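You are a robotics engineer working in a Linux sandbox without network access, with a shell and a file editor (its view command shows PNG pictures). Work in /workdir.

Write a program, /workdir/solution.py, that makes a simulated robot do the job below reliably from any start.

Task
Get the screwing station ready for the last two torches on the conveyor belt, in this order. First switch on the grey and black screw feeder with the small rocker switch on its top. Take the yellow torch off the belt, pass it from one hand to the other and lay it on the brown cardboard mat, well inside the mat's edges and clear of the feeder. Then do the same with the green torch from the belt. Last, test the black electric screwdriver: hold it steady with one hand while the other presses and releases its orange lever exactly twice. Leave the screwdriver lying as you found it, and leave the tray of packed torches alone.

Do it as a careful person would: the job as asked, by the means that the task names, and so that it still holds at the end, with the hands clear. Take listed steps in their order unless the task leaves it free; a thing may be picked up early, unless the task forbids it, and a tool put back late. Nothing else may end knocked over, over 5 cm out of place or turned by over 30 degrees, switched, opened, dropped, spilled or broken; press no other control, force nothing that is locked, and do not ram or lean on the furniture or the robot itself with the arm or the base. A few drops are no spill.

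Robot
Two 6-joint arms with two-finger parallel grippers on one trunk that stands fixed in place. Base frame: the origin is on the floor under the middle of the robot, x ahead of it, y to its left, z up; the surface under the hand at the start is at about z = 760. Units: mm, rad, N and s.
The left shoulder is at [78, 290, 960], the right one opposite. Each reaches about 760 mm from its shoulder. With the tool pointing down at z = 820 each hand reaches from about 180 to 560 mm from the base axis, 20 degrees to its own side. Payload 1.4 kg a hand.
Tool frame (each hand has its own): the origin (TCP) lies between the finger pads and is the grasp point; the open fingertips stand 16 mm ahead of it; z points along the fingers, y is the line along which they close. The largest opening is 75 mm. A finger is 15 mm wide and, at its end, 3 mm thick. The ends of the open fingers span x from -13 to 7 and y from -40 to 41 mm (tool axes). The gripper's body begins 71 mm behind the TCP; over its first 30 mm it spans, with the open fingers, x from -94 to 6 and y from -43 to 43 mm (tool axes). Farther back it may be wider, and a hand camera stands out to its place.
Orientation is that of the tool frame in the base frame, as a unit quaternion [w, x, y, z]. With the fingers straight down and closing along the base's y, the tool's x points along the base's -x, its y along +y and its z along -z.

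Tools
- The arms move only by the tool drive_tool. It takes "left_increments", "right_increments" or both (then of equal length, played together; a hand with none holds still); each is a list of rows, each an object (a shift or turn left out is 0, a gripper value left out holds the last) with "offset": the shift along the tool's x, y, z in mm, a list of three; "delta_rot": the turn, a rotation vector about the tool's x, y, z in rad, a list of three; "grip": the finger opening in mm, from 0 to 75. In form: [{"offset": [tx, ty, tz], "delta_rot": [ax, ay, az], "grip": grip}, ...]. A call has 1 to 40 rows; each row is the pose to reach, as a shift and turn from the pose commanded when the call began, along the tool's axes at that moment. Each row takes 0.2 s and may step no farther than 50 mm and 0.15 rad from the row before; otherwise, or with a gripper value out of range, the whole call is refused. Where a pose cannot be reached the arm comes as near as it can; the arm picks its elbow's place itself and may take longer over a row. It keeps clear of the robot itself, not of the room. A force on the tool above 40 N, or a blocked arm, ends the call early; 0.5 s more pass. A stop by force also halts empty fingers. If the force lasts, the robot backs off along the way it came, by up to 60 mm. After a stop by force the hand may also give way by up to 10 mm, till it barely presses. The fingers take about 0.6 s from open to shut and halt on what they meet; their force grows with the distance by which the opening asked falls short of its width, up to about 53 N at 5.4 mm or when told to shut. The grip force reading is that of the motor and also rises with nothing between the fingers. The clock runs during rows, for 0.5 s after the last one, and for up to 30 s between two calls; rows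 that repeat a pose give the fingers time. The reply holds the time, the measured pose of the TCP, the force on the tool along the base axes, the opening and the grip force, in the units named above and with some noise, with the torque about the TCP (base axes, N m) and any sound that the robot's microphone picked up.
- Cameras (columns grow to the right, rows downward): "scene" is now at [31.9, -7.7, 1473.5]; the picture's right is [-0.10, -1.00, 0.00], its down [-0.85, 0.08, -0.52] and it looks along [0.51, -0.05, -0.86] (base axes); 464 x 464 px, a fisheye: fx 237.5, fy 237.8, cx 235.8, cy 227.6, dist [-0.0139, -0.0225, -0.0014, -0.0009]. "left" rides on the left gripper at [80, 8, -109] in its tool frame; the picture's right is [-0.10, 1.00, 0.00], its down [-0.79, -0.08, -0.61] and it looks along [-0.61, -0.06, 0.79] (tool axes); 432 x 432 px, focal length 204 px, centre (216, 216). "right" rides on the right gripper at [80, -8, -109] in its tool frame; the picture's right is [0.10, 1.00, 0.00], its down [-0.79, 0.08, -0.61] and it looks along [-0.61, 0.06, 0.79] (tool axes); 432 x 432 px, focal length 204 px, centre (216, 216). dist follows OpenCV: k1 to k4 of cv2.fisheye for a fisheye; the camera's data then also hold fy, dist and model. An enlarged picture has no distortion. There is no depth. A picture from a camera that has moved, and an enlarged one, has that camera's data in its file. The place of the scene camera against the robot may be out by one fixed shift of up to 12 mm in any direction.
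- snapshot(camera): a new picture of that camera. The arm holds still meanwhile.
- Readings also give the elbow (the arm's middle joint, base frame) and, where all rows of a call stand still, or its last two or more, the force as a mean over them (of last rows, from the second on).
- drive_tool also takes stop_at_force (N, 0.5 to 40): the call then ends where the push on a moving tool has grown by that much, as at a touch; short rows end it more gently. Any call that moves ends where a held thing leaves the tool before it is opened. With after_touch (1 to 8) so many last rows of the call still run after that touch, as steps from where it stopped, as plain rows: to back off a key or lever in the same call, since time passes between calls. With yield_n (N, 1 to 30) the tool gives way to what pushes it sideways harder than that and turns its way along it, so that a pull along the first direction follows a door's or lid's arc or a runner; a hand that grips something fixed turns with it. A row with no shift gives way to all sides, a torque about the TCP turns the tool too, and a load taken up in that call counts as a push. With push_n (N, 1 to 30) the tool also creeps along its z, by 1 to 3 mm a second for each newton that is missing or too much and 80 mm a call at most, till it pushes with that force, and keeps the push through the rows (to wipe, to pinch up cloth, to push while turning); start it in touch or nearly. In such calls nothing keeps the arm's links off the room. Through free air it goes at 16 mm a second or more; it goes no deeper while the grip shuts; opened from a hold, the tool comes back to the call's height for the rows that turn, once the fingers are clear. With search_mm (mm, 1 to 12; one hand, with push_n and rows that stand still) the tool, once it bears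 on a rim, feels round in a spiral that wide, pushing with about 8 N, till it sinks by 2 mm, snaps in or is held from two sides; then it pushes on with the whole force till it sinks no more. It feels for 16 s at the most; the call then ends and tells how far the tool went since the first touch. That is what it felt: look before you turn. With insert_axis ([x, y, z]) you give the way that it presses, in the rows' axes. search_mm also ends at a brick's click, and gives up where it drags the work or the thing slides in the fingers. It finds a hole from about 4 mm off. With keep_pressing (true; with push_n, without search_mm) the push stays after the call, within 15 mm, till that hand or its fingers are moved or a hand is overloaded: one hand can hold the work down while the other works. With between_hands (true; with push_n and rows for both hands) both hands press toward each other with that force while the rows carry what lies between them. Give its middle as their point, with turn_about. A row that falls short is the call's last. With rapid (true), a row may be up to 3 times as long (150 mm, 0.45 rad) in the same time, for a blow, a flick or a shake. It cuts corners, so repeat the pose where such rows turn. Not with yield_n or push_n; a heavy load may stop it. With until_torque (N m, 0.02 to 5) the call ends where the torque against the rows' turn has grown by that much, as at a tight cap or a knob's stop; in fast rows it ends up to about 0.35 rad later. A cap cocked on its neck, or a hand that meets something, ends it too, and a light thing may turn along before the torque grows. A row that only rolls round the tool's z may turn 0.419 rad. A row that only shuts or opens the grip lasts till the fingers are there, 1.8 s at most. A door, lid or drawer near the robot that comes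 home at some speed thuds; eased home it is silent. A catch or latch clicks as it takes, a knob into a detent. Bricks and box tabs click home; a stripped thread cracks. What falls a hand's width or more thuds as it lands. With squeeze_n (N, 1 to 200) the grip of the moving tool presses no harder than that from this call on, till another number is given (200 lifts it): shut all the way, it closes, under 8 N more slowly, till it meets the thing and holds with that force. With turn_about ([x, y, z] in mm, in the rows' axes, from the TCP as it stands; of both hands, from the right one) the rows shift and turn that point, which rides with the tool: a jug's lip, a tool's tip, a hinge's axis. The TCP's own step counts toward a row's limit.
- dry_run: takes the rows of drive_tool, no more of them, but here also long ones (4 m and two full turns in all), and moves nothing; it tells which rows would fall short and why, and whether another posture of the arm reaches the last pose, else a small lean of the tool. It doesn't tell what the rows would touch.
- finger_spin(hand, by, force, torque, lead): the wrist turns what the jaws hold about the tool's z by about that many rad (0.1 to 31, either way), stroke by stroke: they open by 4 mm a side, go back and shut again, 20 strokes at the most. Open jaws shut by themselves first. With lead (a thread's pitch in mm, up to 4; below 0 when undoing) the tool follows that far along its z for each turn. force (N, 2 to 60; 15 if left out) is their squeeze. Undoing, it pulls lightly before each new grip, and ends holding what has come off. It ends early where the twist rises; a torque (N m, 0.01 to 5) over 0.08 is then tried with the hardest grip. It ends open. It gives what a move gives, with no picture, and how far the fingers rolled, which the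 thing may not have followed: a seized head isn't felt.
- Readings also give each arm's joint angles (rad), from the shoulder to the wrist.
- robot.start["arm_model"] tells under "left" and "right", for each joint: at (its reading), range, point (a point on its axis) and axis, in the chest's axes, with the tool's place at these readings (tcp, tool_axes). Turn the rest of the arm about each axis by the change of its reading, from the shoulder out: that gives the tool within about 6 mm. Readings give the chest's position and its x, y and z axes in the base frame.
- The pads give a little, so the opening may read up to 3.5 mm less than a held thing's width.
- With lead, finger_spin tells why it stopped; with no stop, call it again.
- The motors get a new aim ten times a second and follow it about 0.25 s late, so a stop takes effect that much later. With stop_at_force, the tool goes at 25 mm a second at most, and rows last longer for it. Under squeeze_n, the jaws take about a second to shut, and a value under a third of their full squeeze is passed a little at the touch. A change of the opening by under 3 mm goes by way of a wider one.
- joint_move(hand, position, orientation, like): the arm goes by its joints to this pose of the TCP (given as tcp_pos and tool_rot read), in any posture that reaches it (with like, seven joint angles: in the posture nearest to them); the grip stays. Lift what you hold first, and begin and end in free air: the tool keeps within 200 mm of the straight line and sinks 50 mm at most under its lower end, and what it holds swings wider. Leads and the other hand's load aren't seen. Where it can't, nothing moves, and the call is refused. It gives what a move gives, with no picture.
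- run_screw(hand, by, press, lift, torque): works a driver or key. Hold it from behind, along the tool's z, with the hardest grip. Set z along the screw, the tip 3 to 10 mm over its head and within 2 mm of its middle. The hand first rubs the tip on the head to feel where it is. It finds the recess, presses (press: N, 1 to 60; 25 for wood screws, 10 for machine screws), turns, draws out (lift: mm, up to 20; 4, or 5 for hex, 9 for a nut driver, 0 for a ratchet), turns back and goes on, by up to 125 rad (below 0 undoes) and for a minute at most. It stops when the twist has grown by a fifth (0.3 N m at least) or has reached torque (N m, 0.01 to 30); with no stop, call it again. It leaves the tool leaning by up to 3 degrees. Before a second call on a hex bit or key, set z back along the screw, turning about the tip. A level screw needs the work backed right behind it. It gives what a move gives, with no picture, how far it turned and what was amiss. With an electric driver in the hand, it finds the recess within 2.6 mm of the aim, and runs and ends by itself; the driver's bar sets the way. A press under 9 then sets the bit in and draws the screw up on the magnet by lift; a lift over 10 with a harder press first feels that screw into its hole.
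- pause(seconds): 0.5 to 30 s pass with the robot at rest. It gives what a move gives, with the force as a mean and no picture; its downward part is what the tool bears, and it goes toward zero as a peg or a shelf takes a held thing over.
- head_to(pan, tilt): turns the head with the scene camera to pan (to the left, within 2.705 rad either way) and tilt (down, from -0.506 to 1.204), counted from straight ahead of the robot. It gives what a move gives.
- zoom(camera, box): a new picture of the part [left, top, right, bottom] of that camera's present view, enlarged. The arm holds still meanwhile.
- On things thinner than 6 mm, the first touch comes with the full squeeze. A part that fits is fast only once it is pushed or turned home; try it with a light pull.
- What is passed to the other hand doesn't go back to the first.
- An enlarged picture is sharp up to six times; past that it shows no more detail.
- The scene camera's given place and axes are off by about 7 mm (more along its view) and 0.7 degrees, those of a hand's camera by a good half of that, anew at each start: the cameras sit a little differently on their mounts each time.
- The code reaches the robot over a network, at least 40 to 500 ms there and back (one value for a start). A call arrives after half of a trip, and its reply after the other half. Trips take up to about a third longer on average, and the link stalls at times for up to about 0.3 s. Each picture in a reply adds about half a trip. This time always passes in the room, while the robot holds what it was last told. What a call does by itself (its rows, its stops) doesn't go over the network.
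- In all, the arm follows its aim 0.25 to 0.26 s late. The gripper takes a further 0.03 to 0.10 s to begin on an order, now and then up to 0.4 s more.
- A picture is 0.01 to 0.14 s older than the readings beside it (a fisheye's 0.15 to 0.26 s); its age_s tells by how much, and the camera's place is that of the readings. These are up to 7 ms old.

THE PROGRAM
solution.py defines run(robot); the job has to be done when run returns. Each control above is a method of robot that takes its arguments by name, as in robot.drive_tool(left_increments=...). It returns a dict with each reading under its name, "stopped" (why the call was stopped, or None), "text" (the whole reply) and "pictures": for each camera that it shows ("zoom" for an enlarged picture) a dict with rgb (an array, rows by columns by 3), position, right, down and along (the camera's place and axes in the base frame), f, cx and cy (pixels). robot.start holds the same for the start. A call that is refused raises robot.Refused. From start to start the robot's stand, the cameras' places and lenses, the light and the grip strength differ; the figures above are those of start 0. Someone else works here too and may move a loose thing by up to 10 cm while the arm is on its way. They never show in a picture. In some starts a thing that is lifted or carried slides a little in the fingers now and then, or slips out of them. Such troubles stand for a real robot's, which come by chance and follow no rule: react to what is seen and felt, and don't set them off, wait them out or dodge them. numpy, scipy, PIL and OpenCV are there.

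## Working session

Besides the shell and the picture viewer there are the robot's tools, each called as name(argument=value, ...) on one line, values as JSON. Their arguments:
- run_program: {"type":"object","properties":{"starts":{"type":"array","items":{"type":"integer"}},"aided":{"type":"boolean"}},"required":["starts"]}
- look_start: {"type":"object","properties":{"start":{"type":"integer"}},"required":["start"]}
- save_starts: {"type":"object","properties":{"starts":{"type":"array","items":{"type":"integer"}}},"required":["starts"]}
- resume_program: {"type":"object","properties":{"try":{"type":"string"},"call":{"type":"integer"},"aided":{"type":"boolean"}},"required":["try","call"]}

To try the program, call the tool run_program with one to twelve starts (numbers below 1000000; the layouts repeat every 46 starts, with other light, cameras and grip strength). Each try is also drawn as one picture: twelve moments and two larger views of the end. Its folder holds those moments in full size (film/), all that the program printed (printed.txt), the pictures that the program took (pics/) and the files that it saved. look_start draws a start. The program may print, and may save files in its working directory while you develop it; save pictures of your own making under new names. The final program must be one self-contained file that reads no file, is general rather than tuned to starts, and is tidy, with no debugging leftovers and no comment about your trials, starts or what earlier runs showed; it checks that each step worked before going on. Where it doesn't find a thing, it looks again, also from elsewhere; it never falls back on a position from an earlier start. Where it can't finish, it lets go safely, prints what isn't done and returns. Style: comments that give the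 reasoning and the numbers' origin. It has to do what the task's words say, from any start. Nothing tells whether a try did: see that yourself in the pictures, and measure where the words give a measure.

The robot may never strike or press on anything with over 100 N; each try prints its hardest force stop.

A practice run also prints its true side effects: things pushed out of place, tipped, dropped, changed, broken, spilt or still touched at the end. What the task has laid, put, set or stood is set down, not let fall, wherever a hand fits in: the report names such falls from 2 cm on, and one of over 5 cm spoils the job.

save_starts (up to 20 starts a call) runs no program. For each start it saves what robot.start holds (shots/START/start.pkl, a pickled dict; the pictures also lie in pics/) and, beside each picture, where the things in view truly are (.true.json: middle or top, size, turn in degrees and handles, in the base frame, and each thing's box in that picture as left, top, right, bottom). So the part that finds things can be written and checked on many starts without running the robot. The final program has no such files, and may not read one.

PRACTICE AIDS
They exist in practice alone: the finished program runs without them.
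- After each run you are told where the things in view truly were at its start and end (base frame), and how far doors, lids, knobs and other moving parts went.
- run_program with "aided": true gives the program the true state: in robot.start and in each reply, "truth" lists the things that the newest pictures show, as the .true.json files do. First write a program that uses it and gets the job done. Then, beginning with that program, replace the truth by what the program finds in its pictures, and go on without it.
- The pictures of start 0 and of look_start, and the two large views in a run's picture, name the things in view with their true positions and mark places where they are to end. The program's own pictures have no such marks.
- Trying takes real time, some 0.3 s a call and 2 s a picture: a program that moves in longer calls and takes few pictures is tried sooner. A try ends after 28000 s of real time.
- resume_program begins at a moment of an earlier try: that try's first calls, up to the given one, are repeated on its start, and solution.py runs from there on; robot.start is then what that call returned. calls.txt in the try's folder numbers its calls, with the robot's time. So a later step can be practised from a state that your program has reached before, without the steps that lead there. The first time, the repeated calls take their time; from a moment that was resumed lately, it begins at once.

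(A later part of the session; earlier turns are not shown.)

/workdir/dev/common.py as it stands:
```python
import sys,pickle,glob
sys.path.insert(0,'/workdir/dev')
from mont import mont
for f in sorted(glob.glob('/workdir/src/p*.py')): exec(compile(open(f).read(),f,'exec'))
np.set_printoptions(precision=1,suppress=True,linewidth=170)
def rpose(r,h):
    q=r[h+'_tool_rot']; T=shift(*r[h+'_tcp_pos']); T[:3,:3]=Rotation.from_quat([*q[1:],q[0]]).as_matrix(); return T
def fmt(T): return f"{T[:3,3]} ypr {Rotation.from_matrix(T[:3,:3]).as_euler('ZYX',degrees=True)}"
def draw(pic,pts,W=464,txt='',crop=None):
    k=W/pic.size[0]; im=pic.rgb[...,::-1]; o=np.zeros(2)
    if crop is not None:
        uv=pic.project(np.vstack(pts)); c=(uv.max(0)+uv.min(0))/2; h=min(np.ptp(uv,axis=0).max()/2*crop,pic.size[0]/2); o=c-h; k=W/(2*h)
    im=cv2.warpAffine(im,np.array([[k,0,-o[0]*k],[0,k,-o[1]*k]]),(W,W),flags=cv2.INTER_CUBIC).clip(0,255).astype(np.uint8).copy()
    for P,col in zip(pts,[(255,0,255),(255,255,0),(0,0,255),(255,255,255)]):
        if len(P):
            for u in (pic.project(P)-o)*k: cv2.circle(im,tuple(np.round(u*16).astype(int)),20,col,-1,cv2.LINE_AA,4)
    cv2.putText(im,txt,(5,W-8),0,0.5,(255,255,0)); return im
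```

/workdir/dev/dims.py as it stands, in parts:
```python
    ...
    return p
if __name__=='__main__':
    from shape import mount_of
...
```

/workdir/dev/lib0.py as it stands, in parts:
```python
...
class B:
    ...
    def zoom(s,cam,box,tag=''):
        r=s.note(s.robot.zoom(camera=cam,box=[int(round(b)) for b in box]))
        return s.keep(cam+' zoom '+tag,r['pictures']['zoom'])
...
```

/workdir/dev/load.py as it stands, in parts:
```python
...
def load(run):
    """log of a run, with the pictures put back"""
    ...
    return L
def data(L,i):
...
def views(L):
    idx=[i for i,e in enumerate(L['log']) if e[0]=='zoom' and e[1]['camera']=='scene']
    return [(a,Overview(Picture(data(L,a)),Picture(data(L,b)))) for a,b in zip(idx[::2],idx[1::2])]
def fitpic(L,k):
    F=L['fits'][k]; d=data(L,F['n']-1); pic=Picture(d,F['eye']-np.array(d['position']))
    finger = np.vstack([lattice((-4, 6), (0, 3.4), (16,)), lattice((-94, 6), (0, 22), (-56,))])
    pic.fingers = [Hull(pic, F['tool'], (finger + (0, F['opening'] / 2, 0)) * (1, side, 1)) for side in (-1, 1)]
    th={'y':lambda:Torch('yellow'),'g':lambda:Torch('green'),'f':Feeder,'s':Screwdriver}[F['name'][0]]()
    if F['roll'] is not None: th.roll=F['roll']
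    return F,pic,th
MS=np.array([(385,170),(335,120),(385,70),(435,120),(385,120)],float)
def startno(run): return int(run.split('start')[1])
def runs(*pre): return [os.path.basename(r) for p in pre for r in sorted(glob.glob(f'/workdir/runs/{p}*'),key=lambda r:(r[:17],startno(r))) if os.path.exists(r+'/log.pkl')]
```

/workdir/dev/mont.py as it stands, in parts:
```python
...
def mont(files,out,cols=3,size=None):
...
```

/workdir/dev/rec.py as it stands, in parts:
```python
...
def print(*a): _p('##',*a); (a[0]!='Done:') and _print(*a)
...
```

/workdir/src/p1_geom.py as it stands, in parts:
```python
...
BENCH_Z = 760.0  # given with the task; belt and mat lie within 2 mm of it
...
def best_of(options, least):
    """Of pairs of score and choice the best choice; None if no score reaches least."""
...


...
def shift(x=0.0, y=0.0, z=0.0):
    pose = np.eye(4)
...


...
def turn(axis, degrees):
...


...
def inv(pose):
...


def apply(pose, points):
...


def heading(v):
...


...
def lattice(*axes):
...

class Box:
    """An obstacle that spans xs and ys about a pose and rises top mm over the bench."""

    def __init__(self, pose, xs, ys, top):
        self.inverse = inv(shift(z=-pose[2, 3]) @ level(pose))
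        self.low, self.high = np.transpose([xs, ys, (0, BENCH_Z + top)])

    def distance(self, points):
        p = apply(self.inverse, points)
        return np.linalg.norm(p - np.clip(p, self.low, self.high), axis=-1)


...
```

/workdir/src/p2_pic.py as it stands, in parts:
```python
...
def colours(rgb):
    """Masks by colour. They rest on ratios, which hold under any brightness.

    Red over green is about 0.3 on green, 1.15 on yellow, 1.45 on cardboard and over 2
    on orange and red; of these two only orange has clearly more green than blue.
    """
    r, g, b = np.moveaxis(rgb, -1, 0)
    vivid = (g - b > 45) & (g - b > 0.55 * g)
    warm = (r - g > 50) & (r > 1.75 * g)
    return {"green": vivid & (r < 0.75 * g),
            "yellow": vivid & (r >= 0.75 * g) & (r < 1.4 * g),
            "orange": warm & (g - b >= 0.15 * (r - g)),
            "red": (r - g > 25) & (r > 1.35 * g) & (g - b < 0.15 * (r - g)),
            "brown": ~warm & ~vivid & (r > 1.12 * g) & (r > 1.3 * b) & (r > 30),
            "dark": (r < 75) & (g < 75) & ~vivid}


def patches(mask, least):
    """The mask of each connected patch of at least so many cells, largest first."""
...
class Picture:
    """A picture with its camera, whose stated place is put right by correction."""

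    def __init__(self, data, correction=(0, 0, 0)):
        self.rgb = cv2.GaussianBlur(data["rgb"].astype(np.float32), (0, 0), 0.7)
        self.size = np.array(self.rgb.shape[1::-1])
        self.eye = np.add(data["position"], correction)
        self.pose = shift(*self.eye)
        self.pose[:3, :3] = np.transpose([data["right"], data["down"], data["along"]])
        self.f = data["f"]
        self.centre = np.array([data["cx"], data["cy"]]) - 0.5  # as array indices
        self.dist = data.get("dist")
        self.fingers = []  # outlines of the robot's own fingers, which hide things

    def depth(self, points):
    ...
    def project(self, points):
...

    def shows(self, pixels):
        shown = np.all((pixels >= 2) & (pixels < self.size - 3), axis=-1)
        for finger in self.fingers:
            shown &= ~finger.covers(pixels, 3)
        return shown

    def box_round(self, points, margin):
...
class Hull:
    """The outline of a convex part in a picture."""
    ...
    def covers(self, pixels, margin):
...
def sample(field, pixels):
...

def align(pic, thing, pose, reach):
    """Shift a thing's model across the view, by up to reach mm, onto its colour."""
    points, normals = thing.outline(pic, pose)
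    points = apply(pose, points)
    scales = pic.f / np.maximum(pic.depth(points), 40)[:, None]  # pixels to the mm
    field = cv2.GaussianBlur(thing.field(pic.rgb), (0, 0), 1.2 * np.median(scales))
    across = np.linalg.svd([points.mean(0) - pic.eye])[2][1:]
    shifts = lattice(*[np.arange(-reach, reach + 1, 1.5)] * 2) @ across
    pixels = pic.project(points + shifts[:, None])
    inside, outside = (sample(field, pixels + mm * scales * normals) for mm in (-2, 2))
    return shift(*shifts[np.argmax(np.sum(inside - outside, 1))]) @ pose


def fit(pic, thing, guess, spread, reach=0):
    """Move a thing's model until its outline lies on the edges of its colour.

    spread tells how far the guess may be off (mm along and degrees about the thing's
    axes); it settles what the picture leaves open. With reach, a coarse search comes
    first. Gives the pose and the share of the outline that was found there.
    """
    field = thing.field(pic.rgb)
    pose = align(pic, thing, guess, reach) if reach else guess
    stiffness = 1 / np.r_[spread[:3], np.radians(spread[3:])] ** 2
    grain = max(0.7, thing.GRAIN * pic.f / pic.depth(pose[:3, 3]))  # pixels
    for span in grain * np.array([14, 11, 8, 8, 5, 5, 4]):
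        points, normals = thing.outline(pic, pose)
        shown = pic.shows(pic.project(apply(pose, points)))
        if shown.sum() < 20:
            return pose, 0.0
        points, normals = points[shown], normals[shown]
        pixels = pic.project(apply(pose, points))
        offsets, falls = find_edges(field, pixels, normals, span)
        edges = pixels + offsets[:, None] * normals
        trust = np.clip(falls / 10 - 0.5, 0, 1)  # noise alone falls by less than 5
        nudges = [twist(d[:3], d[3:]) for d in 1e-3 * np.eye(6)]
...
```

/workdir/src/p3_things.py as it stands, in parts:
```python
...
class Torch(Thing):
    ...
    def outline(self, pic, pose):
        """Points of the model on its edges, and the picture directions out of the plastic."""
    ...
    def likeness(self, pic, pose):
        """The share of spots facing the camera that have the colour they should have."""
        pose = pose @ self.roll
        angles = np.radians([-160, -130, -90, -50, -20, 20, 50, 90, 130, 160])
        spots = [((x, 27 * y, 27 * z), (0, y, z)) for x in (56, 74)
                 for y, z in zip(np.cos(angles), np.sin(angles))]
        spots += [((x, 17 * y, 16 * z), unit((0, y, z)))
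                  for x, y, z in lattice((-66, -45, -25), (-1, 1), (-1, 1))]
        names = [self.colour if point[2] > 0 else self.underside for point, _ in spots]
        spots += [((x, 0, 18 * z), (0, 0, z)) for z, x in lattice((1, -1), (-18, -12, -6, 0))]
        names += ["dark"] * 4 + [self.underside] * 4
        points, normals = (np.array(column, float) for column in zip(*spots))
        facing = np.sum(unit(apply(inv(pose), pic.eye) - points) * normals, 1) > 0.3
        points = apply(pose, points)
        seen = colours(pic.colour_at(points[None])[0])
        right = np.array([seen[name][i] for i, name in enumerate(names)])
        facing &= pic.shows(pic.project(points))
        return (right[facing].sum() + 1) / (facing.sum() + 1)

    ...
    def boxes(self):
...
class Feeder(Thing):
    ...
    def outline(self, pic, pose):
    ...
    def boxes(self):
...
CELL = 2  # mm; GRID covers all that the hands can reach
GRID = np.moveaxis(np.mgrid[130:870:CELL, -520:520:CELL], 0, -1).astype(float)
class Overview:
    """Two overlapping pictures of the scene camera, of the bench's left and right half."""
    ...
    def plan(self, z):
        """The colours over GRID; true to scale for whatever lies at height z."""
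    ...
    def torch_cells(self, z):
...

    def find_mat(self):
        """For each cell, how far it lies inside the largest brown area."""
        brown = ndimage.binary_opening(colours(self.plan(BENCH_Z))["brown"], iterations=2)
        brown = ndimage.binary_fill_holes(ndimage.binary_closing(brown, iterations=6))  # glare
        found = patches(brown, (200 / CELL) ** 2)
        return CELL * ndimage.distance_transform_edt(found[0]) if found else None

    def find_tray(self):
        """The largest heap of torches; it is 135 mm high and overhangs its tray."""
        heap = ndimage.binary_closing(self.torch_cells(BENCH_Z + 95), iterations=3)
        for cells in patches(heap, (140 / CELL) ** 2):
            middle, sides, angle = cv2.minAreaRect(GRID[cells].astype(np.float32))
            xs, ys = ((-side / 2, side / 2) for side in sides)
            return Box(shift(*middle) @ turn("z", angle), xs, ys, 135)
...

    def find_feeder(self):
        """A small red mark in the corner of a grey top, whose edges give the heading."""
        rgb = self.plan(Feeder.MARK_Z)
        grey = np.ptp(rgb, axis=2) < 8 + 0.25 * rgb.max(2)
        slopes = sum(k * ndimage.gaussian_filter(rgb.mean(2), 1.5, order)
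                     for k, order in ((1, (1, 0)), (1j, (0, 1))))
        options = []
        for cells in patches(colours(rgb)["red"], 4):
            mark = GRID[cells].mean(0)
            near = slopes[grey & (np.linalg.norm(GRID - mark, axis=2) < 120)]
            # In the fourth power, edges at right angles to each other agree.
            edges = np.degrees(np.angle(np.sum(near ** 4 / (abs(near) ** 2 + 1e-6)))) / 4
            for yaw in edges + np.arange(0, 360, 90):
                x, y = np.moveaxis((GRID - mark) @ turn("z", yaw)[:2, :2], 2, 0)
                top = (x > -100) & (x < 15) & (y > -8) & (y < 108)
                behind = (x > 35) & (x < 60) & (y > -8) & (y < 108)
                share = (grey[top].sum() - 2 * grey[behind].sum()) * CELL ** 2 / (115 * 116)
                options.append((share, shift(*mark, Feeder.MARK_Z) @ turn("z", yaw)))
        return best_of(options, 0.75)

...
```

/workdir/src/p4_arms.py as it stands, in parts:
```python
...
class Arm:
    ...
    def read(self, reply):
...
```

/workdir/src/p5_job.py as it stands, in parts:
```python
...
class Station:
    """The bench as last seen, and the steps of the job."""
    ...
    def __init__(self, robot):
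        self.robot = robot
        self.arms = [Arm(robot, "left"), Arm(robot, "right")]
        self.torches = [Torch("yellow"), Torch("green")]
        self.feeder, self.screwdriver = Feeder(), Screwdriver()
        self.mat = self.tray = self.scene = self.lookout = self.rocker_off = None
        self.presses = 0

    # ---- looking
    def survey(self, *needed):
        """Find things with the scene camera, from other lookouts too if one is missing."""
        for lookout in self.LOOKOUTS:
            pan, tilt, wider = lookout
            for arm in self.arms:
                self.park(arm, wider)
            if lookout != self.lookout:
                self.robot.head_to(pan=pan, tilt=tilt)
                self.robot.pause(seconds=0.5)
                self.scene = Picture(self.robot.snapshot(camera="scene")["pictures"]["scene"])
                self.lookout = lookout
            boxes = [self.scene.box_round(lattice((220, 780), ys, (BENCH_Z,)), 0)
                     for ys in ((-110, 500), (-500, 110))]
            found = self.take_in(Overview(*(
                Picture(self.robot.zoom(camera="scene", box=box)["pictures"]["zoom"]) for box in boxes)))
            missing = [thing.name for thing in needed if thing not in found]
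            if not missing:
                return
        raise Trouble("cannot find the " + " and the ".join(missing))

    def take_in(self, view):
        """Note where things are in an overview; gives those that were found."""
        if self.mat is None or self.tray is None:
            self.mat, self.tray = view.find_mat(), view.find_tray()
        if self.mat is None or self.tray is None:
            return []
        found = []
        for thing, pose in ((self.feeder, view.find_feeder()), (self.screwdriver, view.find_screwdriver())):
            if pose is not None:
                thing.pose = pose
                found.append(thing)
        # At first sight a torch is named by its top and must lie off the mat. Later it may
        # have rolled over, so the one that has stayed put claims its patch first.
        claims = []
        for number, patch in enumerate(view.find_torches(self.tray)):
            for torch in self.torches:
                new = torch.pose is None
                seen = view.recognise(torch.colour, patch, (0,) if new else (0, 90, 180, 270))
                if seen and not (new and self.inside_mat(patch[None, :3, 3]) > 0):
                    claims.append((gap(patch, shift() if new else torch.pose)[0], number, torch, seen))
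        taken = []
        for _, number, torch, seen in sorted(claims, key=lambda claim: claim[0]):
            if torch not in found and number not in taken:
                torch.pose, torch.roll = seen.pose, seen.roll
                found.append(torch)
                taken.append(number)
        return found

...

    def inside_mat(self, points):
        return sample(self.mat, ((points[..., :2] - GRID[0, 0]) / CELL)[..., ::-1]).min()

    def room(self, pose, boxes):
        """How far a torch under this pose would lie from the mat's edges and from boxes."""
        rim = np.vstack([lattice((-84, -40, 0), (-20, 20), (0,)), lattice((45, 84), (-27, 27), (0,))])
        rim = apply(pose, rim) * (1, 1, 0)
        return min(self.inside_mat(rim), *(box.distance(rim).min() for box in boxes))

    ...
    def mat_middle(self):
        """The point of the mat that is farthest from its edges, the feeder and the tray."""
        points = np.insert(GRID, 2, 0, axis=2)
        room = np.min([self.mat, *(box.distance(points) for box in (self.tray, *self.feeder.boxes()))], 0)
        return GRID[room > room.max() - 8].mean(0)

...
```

View /tmp/a.png

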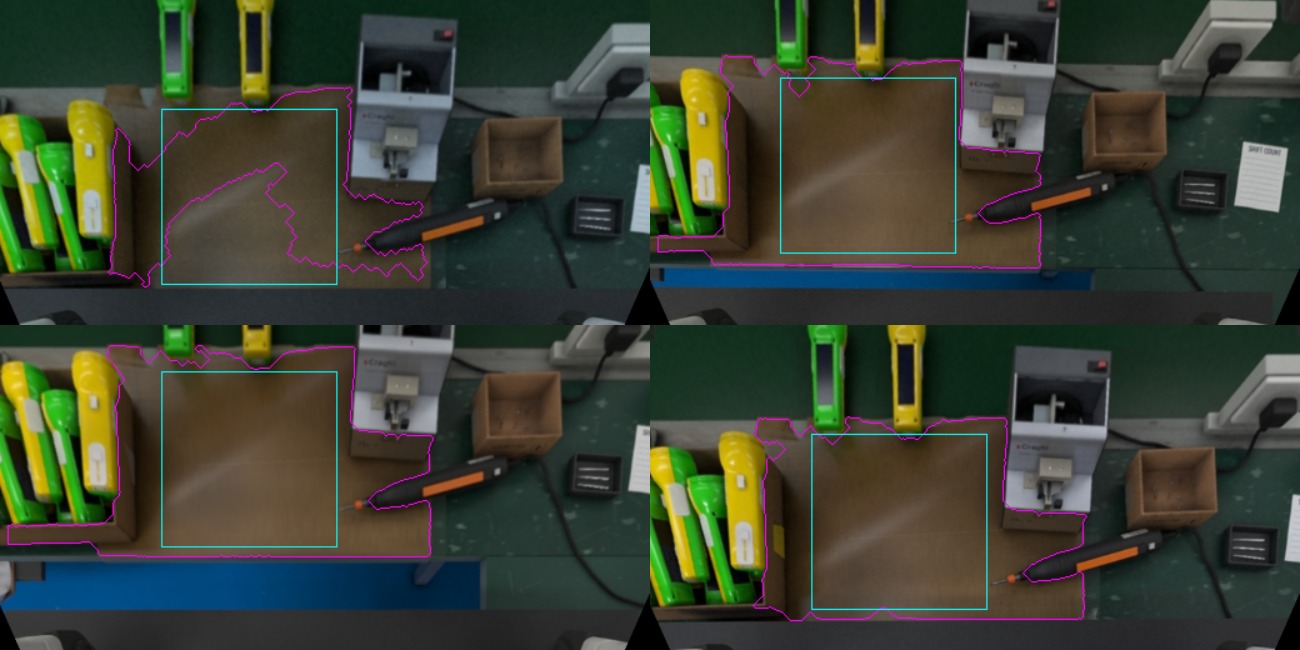

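```bash
cd /workdir && cat > dev/m2.py <<'E'
from load import *
np.set_printoptions(precision=2)
def cast(rgb):
    p=cv2.GaussianBlur(rgb.astype(np.float32),(0,0),1.5).reshape(-1,3); p=p[(p.min(1)>60)&(p.max(1)<235)]
    k=np.ones(3)
    for tol in (0.3,0.15,0.1):
        q=p/k; s=np.ptp(q,axis=1)<tol*q.max(1); k=np.median(p[s]/p[s].mean(1,keepdims=True),0)
    return k,s.sum()
rows=[]
for s in range(46):
    S=pickle.load(open(f'shots/{s}/start.pkl','rb')); pic=Picture(S['pictures']['scene']); k,n=cast(S['pictures']['scene']['rgb'])
    T=json.load(open(glob.glob(f'shots/{s}/pics/*scene.true.json')[0]))
    rows.append(k)
    if s<14: print(s,k,n,*(cast(S['pictures'][c]['rgb']) for c in('left','right')))
rows=np.array(rows); print(rows.min(0),rows.max(0),rows.mean(0),rows.std(0))
ims=[]
for run,ks in (('013_start6',(25,)),('012_start2',(20,)),('013_start7',(38,39,40))):
    L=load(run)
    for k in ks:
        F,pic,th=fitpic(L,k); ims.append(draw(pic,[apply(F['pose'],th.outline(pic,F['pose'])[0])],txt=f"{run} {k} q{F['q']:.2f}",W=432))
L=load('013_start11'); F,pic,th=fitpic(L,7); ims.append(draw(pic,[apply(F['pose'],th.outline(pic,F['pose'])[0])],txt=f"11 7 q{F['q']:.2f}",W=432))
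mont(ims,'/tmp/a.png',3)
E
python3 dev/m2.py
```

```text
0 [1.05 1.01 0.94] 57067 (array([1.02, 1.  , 0.98], dtype=float32), np.int64(31300)) (array([1.02, 1.01, 0.97], dtype=float32), np.int64(32700))
1 [1.02 1.01 0.97] 54176 (array([1.01, 1.01, 0.98], dtype=float32), np.int64(37464)) (array([1.01, 1.02, 0.97], dtype=float32), np.int64(39383))
2 [0.99 1.01 1.  ] 68841 (array([0.98, 1.01, 1.01], dtype=float32), np.int64(36285)) (array([0.97, 1.01, 1.01], dtype=float32), np.int64(31858))
3 [1.01 1.01 0.98] 58708 (array([1.04, 1.01, 0.96], dtype=float32), np.int64(23636)) (array([1.04, 1.  , 0.96], dtype=float32), np.int64(36171))
4 [1.01 1.01 0.97] 57230 (array([1.07, 1.01, 0.92], dtype=float32), np.int64(32691)) (array([1.03, 1.01, 0.96], dtype=float32), np.int64(36881))
5 [1.   1.   0.99] 64431 (array([1.02, 1.01, 0.97], dtype=float32), np.int64(34283)) (array([1.  , 1.  , 0.99], dtype=float32), np.int64(32065))
6 [1.   1.01 0.99] 73463 (array([0.97, 1.01, 1.01], dtype=float32), np.int64(32449)) (array([0.99, 1.02, 0.99], dtype=float32), np.int64(41519))
7 [1.04 1.   0.96] 55805 (array([1.02, 1.01, 0.97], dtype=float32), np.int64(33743)) (array([1.02, 1.01, 0.97], dtype=float32), np.int64(39357))
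8 [0.99 1.01 1.  ] 60449 (array([0.97, 1.01, 1.02], dtype=float32), np.int64(36257)) (array([0.97, 1.01, 1.02], dtype=float32), np.int64(33885))
9 [1.04 1.   0.95] 72052 (array([1.04, 1.  , 0.96], dtype=float32), np.int64(35679)) (array([1.01, 1.01, 0.97], dtype=float32), np.int64(39508))
10 [1.02 1.02 0.96] 77264 (array([1.02, 1.01, 0.97], dtype=float32), np.int64(34392)) (array([1.01, 1.01, 0.97], dtype=float32), np.int64(39767))
11 [0.92 1.02 1.05] 73758 (array([1.  , 1.01, 0.99], dtype=float32), np.int64(40772)) (array([1., 1., 1.], dtype=float32), np.int64(46774))
12 [1.05 1.01 0.95] 87102 (array([0.98, 1.01, 1.01], dtype=float32), np.int64(34462)) (array([1.  , 1.01, 0.99], dtype=float32), np.int64(41654))
13 [1.05 1.   0.96] 54767 (array([1.02, 1.01, 0.97], dtype=float32), np.int64(28201)) (array([0.96, 1.02, 1.02], dtype=float32), np.int64(36914))
[0.92 1.   0.94] [1.05 1.02 1.05] [1.   1.01 0.99] [0.02 0.01 0.02]
```

View /tmp/a.png

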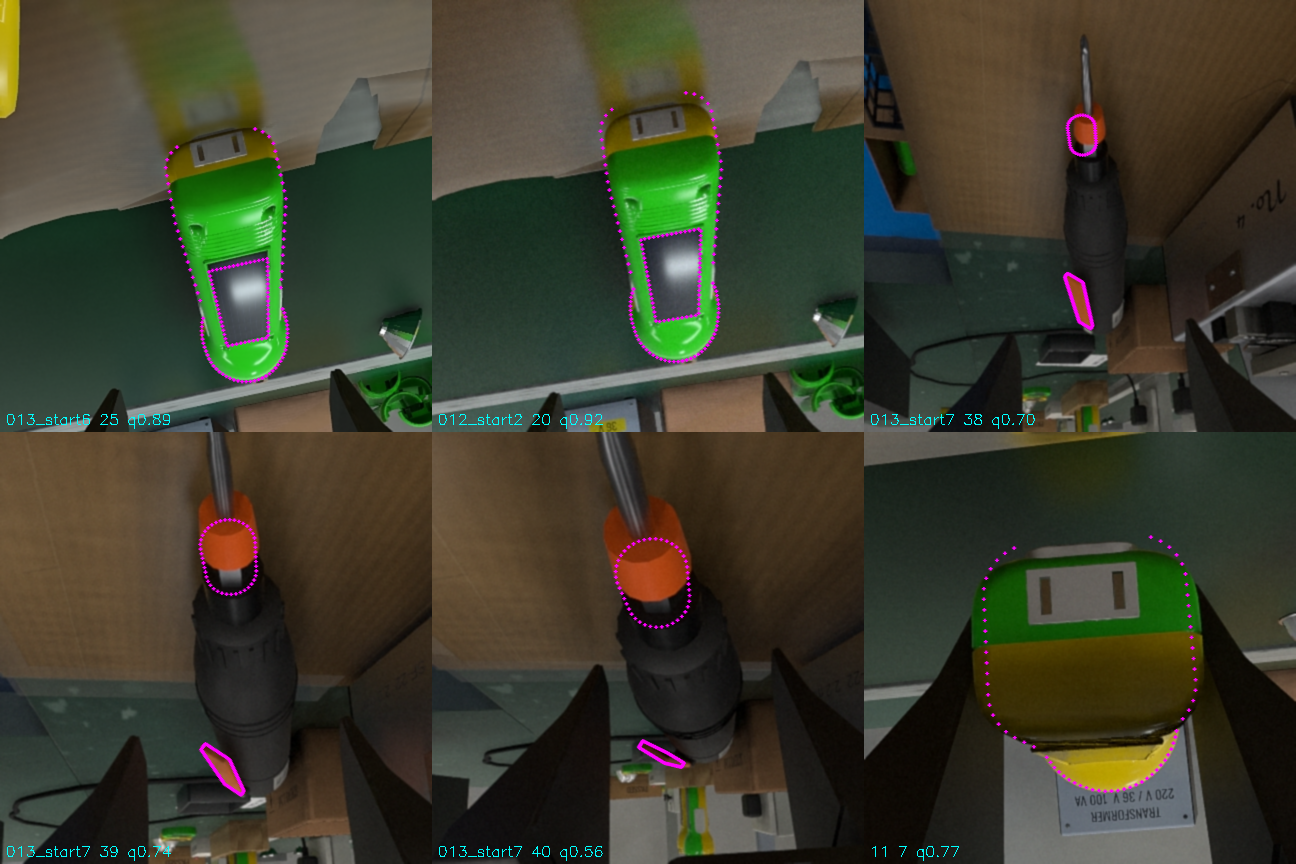

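```bash
cd /workdir && cat > dev/q.py <<'E'
from load import *
for run in runs(*sys.argv[1:]):
    L=pickle.load(open(f'/workdir/runs/{run}/log.pkl','rb')); out=[]; last=None; best={}
    for F in L['fits']: 
        if F['n'] not in best or F['q']>best[F['n']]['q']: best[F['n']]=F
    for F in best.values():
        key=F['arm'][0].upper()+F['name'][0]+('h' if 30<F['opening']<50 else '')
        out.append((' '+key+':' if key!=last else '')+'%d'%min(99,100*F['q'])); last=key
    print(run[4:],' '.join(out))
E
python3 dev/q.py 012 013; for r in runs/012_* runs/013_*; do echo $r; grep -E "plan_spot|lower|offset right" $r/dbg.txt | sed -E 's/lower.*torch/lower/' | cut -c11-120 | tr '\n' ';'; echo; done
```

```text
start1  Rf:99 99 99 99 99  Ly:92 91 77 71  Lyh:78 77  Ry:85 85 96  Ryh:96 99  Lg:93 86 75  Lgh:81 82  Rg:83 85 89 96  Rgh:98 94  Ls:97 81 77 64  Rs:99 99 97 97
start2  Rf:99 99 99 99 99 99  Ly:89 91 81  Lyh:82 86  Ry:89 87 98  Ryh:91 96  Lg:92 90 92 89 90 82  Lgh:83 59  Rg:76 85 90  Rgh:86 99  Ls:95 88 77 80  Rs:99 98 98 91 97
start3  Rf:99 99 99 99  Ly:90 91 79  Lyh:76 90  Ry:85 79 99  Ryh:98 96  Lg:93 91 82 73  Lgh:86 80  Rg:82 78 93  Rgh:96 98  Ls:82 83 77 75  Rs:99 99 99 99
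start5  Rf:99 99 99 99 99  Ly:89 91 77 75  Lyh:84 89  Ry:86 81 95  Ryh:94 99  Lg:91 91 73  Lgh:70 50  Rg:64 72 81 86  Rgh:89 99  Ls:97 85 78 71 77  Rs:99 99 97 98
start6  Rf:99 99 99 99 99 99  Ly:90 91 74 73  Lyh:73 80  Ry:86 81 93  Ryh:93 99  Lg:88 87 85 87 87 85 85 89 75  Lgh:81 64  Rg:86 85 94  Rgh:95 93  Ls:80 78 70 72 75  Rs:98 99 98 99
start7  Rf:99 99 99 99  Ly:89 87 79 77  Lyh:83 86  Ry:85 76 90  Ryh:88 99  Lg:92 85 77  Lgh:82 80  Rg:74 74 90 93  Rgh:91 99  Ls:70 74 55 77 78 70 74  Rs:99 97 98 98 97 97
start8  Rf:99 99 99 99  Ly:89 91 77  Lyh:67 68  Ry:85 77 98  Ryh:99 99  Lg:91 87 78  Lgh:82 86  Rg:85 82 94  Rgh:98 99  Ls:97 90 81 77  Rs:99 98 98 99
start9  Rf:99 99 99 99  Ly:89 91 81 73  Lyh:72 88  Ry:86 75 98  Ryh:99 96  Lg:92 89 78  Lgh:70 83  Rg:83 73 82  Rgh:87 99  Ls:97 83 77 80  Rs:98 98 99 99
start10  Rf:99 99 99 99  Ly:93 91 77  Lyh:80 80  Ry:69 82 94  Ryh:98 99  Lg:93 89 74  Lgh:61 61  Rg:80 82 88  Rgh:96 98  Ls:91 81 77 65  Rs:99 99 98 98 98
start11  Rf:99 99 99 99  Ly:88 91 78  Lyh:79 85  Ry:74 84 98  Ryh:99
start12  Rf:99 99 99 99  Ly:93 90 78 75  Lyh:67 80  Ry:83 86 67  Ryh:93 90  Lg:90 86 76 75  Lgh:82 88  Rg:81 84 90  Rgh:93 98  Ls:97 83 74 68  Rs:97 97 96 96 98
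runs/012_start1
offset right [  2.1 -33.6   0. ];plan_spot 0.6 [369.8  78.9 783. ][-120.   -3.    0.] room 53;lower [372.5  83.7 792.7][-119.4   -3.    -0. ];offset right [ 12.9 -29.6   0. ];plan_spot 0.3 [291.9 123.9 783. ][-120.   -3.    0.] room 41;lower [294.6 127.9 793.9][-120.1   -3.2    0. ];offset right [ 16.2 -28.6   0. ];offset right [  0.9 -31.6   0. ];
runs/012_start2
offset right [-16.6  -5.3   0. ];plan_spot 0.7 [359.4  21.4 783. ][180.  -3.   0.] room 63;lower [362.6  26.  791.3][-179.5   -3.4    0.3];offset right [ -4.9 -17.    0. ];plan_spot 0.3 [359.4 126.4 783. ][180.  -3.   0.] room 58;lower [359.2 127.6 793.1][-179.3   -3.3    0.1];offset right [ -3.6 -17.3   0. ];offset right [-7.4  3.4  0. ];
runs/012_start3
offset right [12.  4.  0.];plan_spot 0.6 [429.2  65.1 783. ][180.  -3.   0.] room 55;lower [430.1  68.2 784.2][-179.7   -3.9   -0.2];offset right [8.5 6.7 0. ];plan_spot 0.2 [409.8 197.2 783. ][-165.   -3.    0.] room 46;lower [410.3 200.5 787.4][-164.7   -3.5   -0.2];offset right [8.7 8.6 0. ];offset right [12.8 -1.9  0. ];
runs/013_start10
offset right [-2.1 10.7  0. ];plan_spot 0.6 [389.9 125.3 783. ][-165.   -3.    0.] room 42;lower [392.5 130.4 788.7][-164.6   -3.3   -0.1];offset right [4.2 6.3 0. ];plan_spot 0.3 [344.3 235.3 783. ][-150.   -3.    0.] room 34;lower [345.5 239.6 793.1][-149.8   -3.    -0.3];offset right [5.  9.5 0. ];offset right [-0.  11.6  0. ];
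runs/013_start11
offset right [8.7 2.8 0. ]; self.plan_spot(arm);lution.py", line 1007, in plan_spot;
runs/013_start12
offset right [  2.3 -10.2   0. ];plan_spot 0.6 [381.4  39.  783. ][180.  -3.   0.] room 69;lower [381.8  43.  790. ][-179.6   -3.3    0.4];offset right [  7.5 -11.2   0. ];plan_spot 0.3 [366.4 144.  783. ][180.  -3.   0.] room 50;lower [368.3 148.8 792.5][-179.6   -3.2    0.1];offset right [12.6 -4.6  0. ];offset right [ 7.1 -1.6  0. ];
runs/013_start5
offset right [-16.  -3.   0.];plan_spot 0.6 [374.7 113.8 783. ][-165.   -3.    0.] room 42;lower [378.1 118.4 786.8][-164.6   -3.3   -0.5];offset right [-11.   -6.6   0. ];plan_spot 0.3 [342.1 231.3 783. ][-150.   -3.    0.] room 37;lower [343.6 235.  788.6][-149.9   -3.1   -0.3];offset right [-7.  -7.2  0. ];offset right [-8.5 -3.2  0. ];
runs/013_start6
offset right [ 0.2 -6.2  0. ];plan_spot 0.6 [356.1  99.  783. ][-120.   -3.    0.] room 54;lower [360.8 104.8 790.1][-120.1   -3.    -0.1];offset right [1.  0.1 0. ];plan_spot 0.3 [240.1 129.  783. ][-90.  -3.   0.] room 28;lower [242.4 133.3 791.1][-90.2  -3.1   0.3];offset right [-0.1 -6.8  0. ];offset right [0.3 2.4 0. ];
runs/013_start7
offset right [ 4.9 10.8  0. ];plan_spot 0.6 [374.8  35.5 783. ][180.  -3.   0.] room 67;lower [378.6  40.6 786.7][-179.5   -3.7   -0.4];offset right [6.4 2.8 0. ];plan_spot 0.3 [374.8 140.5 783. ][180.  -3.   0.] room 54;lower [375.5 141.9 789. ][-179.9   -3.9   -0.3];offset right [7.1 0.9 0. ];offset right [6.3 4.9 0. ];
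runs/013_start8
offset right [  1.2 -10.8   0. ];plan_spot 0.6 [399.6 137.4 783. ][180.  -3.   0.] room 54;lower [399.8 139.5 786.9][-179.6   -3.5   -0.5];offset right [-11.5  -5.1   0. ];plan_spot 0.3 [444.6  32.4 783. ][180.  -3.   0.] room 46;lower [447.6  36.7 784.9][-179.6   -3.2    0.2];offset right [-9.4 -5.8  0. ];offset right [ 0.4 -7.3  0. ];
runs/013_start9
offset right [ 0.4 10.7  0. ];plan_spot 0.6 [360.9  84.4 783. ][180.  -3.   0.] room 69;lower [362.   88.1 785.8][-179.2   -3.8   -0.2];offset right [-14.1  12.1   0. ];plan_spot 0.3 [356.  205.9 783. ][-165.   -3.    0.] room 41;lower [358.  211.3 789. ][-164.6   -3.5   -0.3];offset right [-14.1  14.    0. ];offset right [-3.5  8.9  0. ];
```

```bash
cd /workdir && cat > dev/v.py <<'E'
from load import *
# usage: run:key:index ...   shows the best fit of that look
def looks(L):
    best={}
    for k,F in enumerate(L['fits']):
        if F['n'] not in best or F['q']>L['fits'][best[F['n']]]['q']: best[F['n']]=k
    out={}
    for k in best.values():
        F=L['fits'][k]; out.setdefault(F['arm'][0].upper()+F['name'][0]+('h' if 30<F['opening']<50 else ''),[]).append(k)
    return out
if __name__=='__main__':
    ims=[]
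    for a in sys.argv[3:]:
        run,key,i=a.split(':'); run=run.replace('s','_start'); L=load(run); k=looks(L)[key][int(i)] if key else int(i)
        F,pic,th=fitpic(L,k); P=apply(F['pose'],th.outline(pic,F['pose'])[0]); sh=pic.shows(pic.project(P))
        ims.append(draw(pic,[P[sh],P[~sh]],txt=f"{a} q{F['q']:.2f}",W=int(sys.argv[2])))
    mont(ims,'/tmp/a.png',int(sys.argv[1]))
E
python3 dev/v.py 4 330 013s10:Ls:1 013s10:Ls:3 013s12:Ls:3 013s8:Ls:3 013s5:Lgh:0 013s5:Lgh:1 013s10:Lgh:0 013s8:Lyh:0 013s5:Rg:0 013s12:Ry:2 013s10:Ry:0 013s5:Lg:2
```

```text
(no output)
```

View /tmp/a.png

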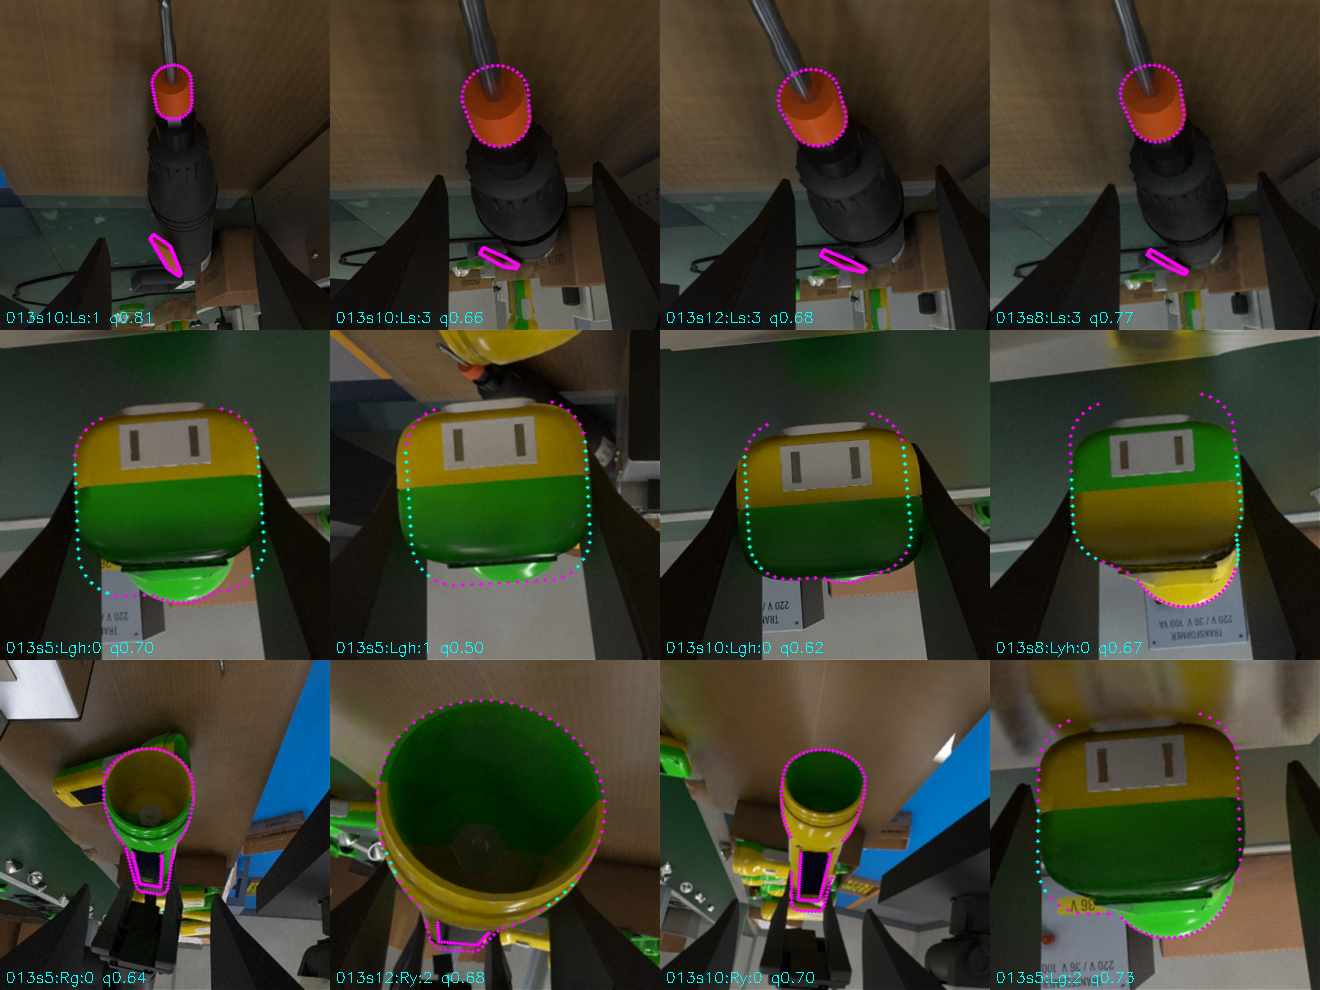

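```bash
cd /workdir && cat runs/01[23]*/dbg.txt | grep TEXT | cut -c11-260 | sed -E 's/[0-9]+/N/g' | sort | uniq -c | sort -rn | head; grep -h "heard" runs/*/printed.txt runs/*/calls.txt 2>/dev/null | sed -E 's/.*(heard[^"]*)/\1/' | cut -c1-60 | sort | uniq -c | head
cp -r src /tmp/src_v1
python3 - <<'E'
import re
def sub(f,a,b,n=1):
    s=open(f).read(); assert s.count(a)>=1,(f,a); open(f,'w').write(s.replace(a,b) if n==0 else s.replace(a,b,n))
f='src/p1_geom.py'
sub(f,'''    """An obstacle that spans xs and ys about a pose and rises top mm over the bench."""
''','''    """A block that spans xs and ys about a pose and rises top mm over the bench."""
''')
sub(f,'''    def distance(self, points):
        p = apply(self.inverse, points)
        return np.linalg.norm(p - np.clip(p, self.low, self.high), axis=-1)
''','''    @classmethod
    def around(cls, points, top):
        middle, sides, angle = cv2.minAreaRect(points.astype(np.float32))
        return cls(shift(*middle) @ turn("z", angle), *np.outer(sides, (-0.5, 0.5)), top)

    def distance(self, points):
        p = apply(self.inverse, points)
        return np.linalg.norm(p - np.clip(p, self.low, self.high), axis=-1)

    def margin(self, points):
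        """How far points lie inside the block's edges, seen from above."""
        p = apply(self.inverse, points)
        return np.minimum(p - self.low, self.high - p)[..., :2].min(-1)
''')
f='src/p2_pic.py'
sub(f,'''            "dark": (r < 75) & (g < 75) & ~vivid}
''','''            "dull": ~vivid & ~warm}


def colour_cast(rgb):
    """The tint that camera and light give to greys, of which the wall has most."""
    pixels = cv2.blur(rgb, (5, 5)).reshape(-1, 3).astype(float)
    pixels = pixels[(pixels.min(1) > 40) & (pixels.max(1) < 240)]
    tints, cast = pixels / pixels.mean(1, keepdims=True), np.ones(3)
    for tolerance in (0.35, 0.18, 0.1):
        cast = np.median(tints[np.ptp(tints / cast, axis=1) < tolerance], axis=0)
    return cast
''')
sub(f,'''    """A picture with its camera, whose stated place is put right by correction."""

    def __init__(self, data, correction=(0, 0, 0)):
        self.rgb = cv2.GaussianBlur(data["rgb"].astype(np.float32), (0, 0), 0.7)
''','''    """A picture with its camera, whose stated place is put right by correction."""

    def __init__(self, data, correction=(0, 0, 0), cast=1):
        self.rgb = cv2.GaussianBlur((data["rgb"] / cast).astype(np.float32), (0, 0), 0.7)
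''')
sub(f,'''        self.fingers = []  # outlines of the robot's own fingers, which hide things
''','''        self.hand, self.fingers = None, []  # of a hand's camera: the tool, its fingers' outlines
''')
sub(f,'''    def shows(self, pixels):
        shown = np.all((pixels >= 2) & (pixels < self.size - 3), axis=-1)
        for finger in self.fingers:
            shown &= ~finger.covers(pixels, 3)
        return shown
''','''    def shows(self, points):
        """Which points are in view; the fingers hide only what lies beyond their near face."""
        pixels = self.project(points)
        shown = np.all((pixels >= 2) & (pixels < self.size - 3), axis=-1)
        for finger in self.fingers:
            shown &= ~finger.covers(pixels, 3) | (apply(inv(self.hand), points)[:, 0] > 6)
        return shown
''')
sub(f,'''        shown = pic.shows(pic.project(apply(pose, points)))''','''        shown = pic.shows(apply(pose, points))''')
s=open(f).read(); a=s.index('def align('); b=s.index('def fit(')
s=s[:a]+'''def align(pic, thing, guess, reach, tip):
    """Lay a thing's model roughly on its colour, within reach mm and tip degrees of pitch."""
    options = []
    scale = pic.f / np.maximum(pic.depth(apply(guess, thing.EXTENT)), 40).mean()
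    field = cv2.GaussianBlur(thing.field(pic.rgb), (0, 0), 1.2 * scale)
    for pitch in tip * np.array([0, -0.5, 0.5, -1, 1]):
        pose = guess @ turn("y", pitch)
        points, normals = thing.outline(pic, pose)
        points = apply(pose, points)
        scales = pic.f / np.maximum(pic.depth(points), 40)[:, None]  # pixels to the mm
        across = np.linalg.svd([points.mean(0) - pic.eye])[2][1:]
        shifts = lattice(*[np.arange(-reach, reach + 1, 1.5)] * 2) @ across
        pixels = pic.project(points + shifts[:, None])
        inside, outside = (sample(field, pixels + mm * scales * normals) for mm in (-2, 2))
        contrast = np.mean(inside - outside, 1)
        options.append((contrast.max(), shift(*shifts[contrast.argmax()]) @ pose))
    return best_of(options, -np.inf)


'''+s[b:]
s=s.replace("align(pic, thing, guess, reach) if reach","align(pic, thing, guess, reach, 1.5 * spread[4]) if reach")
open(f,'w').write(s)
f='src/p3_things.py'
sub(f,'["dark"] * 4 + [self.underside] * 4','["dull"] * 4 + [self.underside] * 4  # the panel is black, or white with glare')
sub(f,'pic.shows(pic.project(points))','pic.shows(points)')
s=open(f).read(); a=s.index('    def find_mat('); b=s.index('    def find_feeder(')
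s=s[:a]+'''    def find_mat(self):
        """The rectangle round the largest brown area, so glare and things on it don't count."""
        brown = ndimage.binary_opening(colours(self.plan(BENCH_Z))["brown"], iterations=2)
        found = patches(brown, (200 / CELL) ** 2)
        return Box.around(GRID[found[0]], 2) if found else None

    def find_tray(self):
        """The largest heap of torches; it is 135 mm high and overhangs its tray."""
        heap = ndimage.binary_closing(self.torch_cells(BENCH_Z + 95), iterations=3)
        found = patches(heap, (140 / CELL) ** 2)
        return Box.around(GRID[found[0]], 135) if found else None

'''+s[b:]
open(f,'w').write(s)
f='src/p4_arms.py'
sub(f,'''        pic.fingers = [Hull(''','''        pic.hand = self.pose
        pic.fingers = [Hull(''')
f='src/p5_job.py'
sub(f,'''        self.presses = 0
''','''        self.cast = colour_cast(robot.start["pictures"]["scene"]["rgb"])
        self.presses = 0
''')
sub(f,'''            found = self.take_in(Overview(*(
                Picture(self.robot.zoom(camera="scene", box=box)["pictures"]["zoom"]) for box in boxes)))
''','''            zooms = [self.robot.zoom(camera="scene", box=box)["pictures"]["zoom"] for box in boxes]
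            found = self.take_in(Overview(*(Picture(zoom, cast=self.cast) for zoom in zooms)))
''')
sub(f,'self.inside_mat(patch[None, :3, 3]) > 0','self.mat.margin(patch[:3, 3]) > 0')
sub(f,'''    def inside_mat(self, points):
        return sample(self.mat, ((points[..., :2] - GRID[0, 0]) / CELL)[..., ::-1]).min()

''','')
sub(f,'min(self.inside_mat(rim),','min(self.mat.margin(rim).min(),')
sub(f,'''        room = np.min([self.mat, *(box.distance(points) for box in (self.tray, *self.feeder.boxes()))], 0)
''','''        room = np.min([box.distance(points) for box in (self.tray, *self.feeder.boxes())], axis=0)
        room = np.minimum(room, self.mat.margin(points))
''')
f='dev/load.py'
sub(f,"    return [(a,Overview(Picture(data(L,a)),Picture(data(L,b))))","    c=colour_cast(L['start']['pictures']['scene']['rgb'])\n    return [(a,Overview(Picture(data(L,a),cast=c),Picture(data(L,b),cast=c)))")
sub(f,"    pic.fingers =","    pic.hand=F['tool']\n    pic.fingers =")
E
cat > dev/m3.py <<'E'
from load import *
class R: Refused=KeyError
for run in runs(*sys.argv[1:]):
    L=load(run); R.start=L['start']; st=Station(R); f=st.take_in(views(L)[0][1]); M=MS[startno(run)%5]; P=inv(st.mat.inverse)
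    e=(st.torches[0].pose[:2,3]-M-(218,-20)+st.screwdriver.pose[:2,3]-M-(-59,-313))/2
    print(run,len(f),'mat',P[:2,3]-M-e,'%.1f'%heading(P[:3,0]),2*st.mat.high[:2],'mid',st.mat_middle()-M-e,'cam err',e)
E
python3 dev/m3.py 012 013
```

```text
    537 TEXT ['N.N times; it has an f, cx and cy of its own']
     31 TEXT ['heard: click']
      1 heard: click', "stopped in row 11 (right hand): the force on
      1 heard: click']
012_start1 4 mat [  6.9 -36.1] 89.5 [519.2 321.6] mid [7.6 1.3] cam err [  4.5 -20.3]
012_start2 4 mat [-1.6 54.7] 90.0 [706. 330.] mid [-0.5 -1.9] cam err [-10.4  -1.7]
012_start3 4 mat [-1.7 48.1] 89.7 [691.2 337.8] mid [-1.6  1.1] cam err [13.   3.6]
013_start5 4 mat [ 2.6 28. ] 89.1 [636.5 329.7] mid [2.9 1. ] cam err [-13.6  -0.2]
013_start6 4 mat [  2.7 -35.3] 90.0 [534. 326.] mid [ 4.1 -4.7] cam err [1.3 2.3]
013_start7 4 mat [-4.2 66.8] 90.0 [734. 334.] mid [-3.1 -3.2] cam err [ 8.2 14.2]
013_start8 4 mat [-2. 54.] 90.0 [704. 340.] mid [-1.4 -2.8] cam err [-1. -8.]
013_start9 4 mat [-3.8 44. ] 0.4 [338.2 689.2] mid [-3.3 -0.2] cam err [-5.8 10.4]
013_start10 4 mat [ 2.9 20.9] 89.2 [624.5 334.5] mid [3.4 0.3] cam err [ 2.2 13.1]
013_start11 4 mat [  6.3 -35.5] 90.0 [524. 324.] mid [6.3 2.5] cam err [8.7 5.5]
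013_start12 4 mat [ 1.4 70.5] 88.8 [746.6 343.3] mid [ 1. -1.] cam err [10.   1.1]
```

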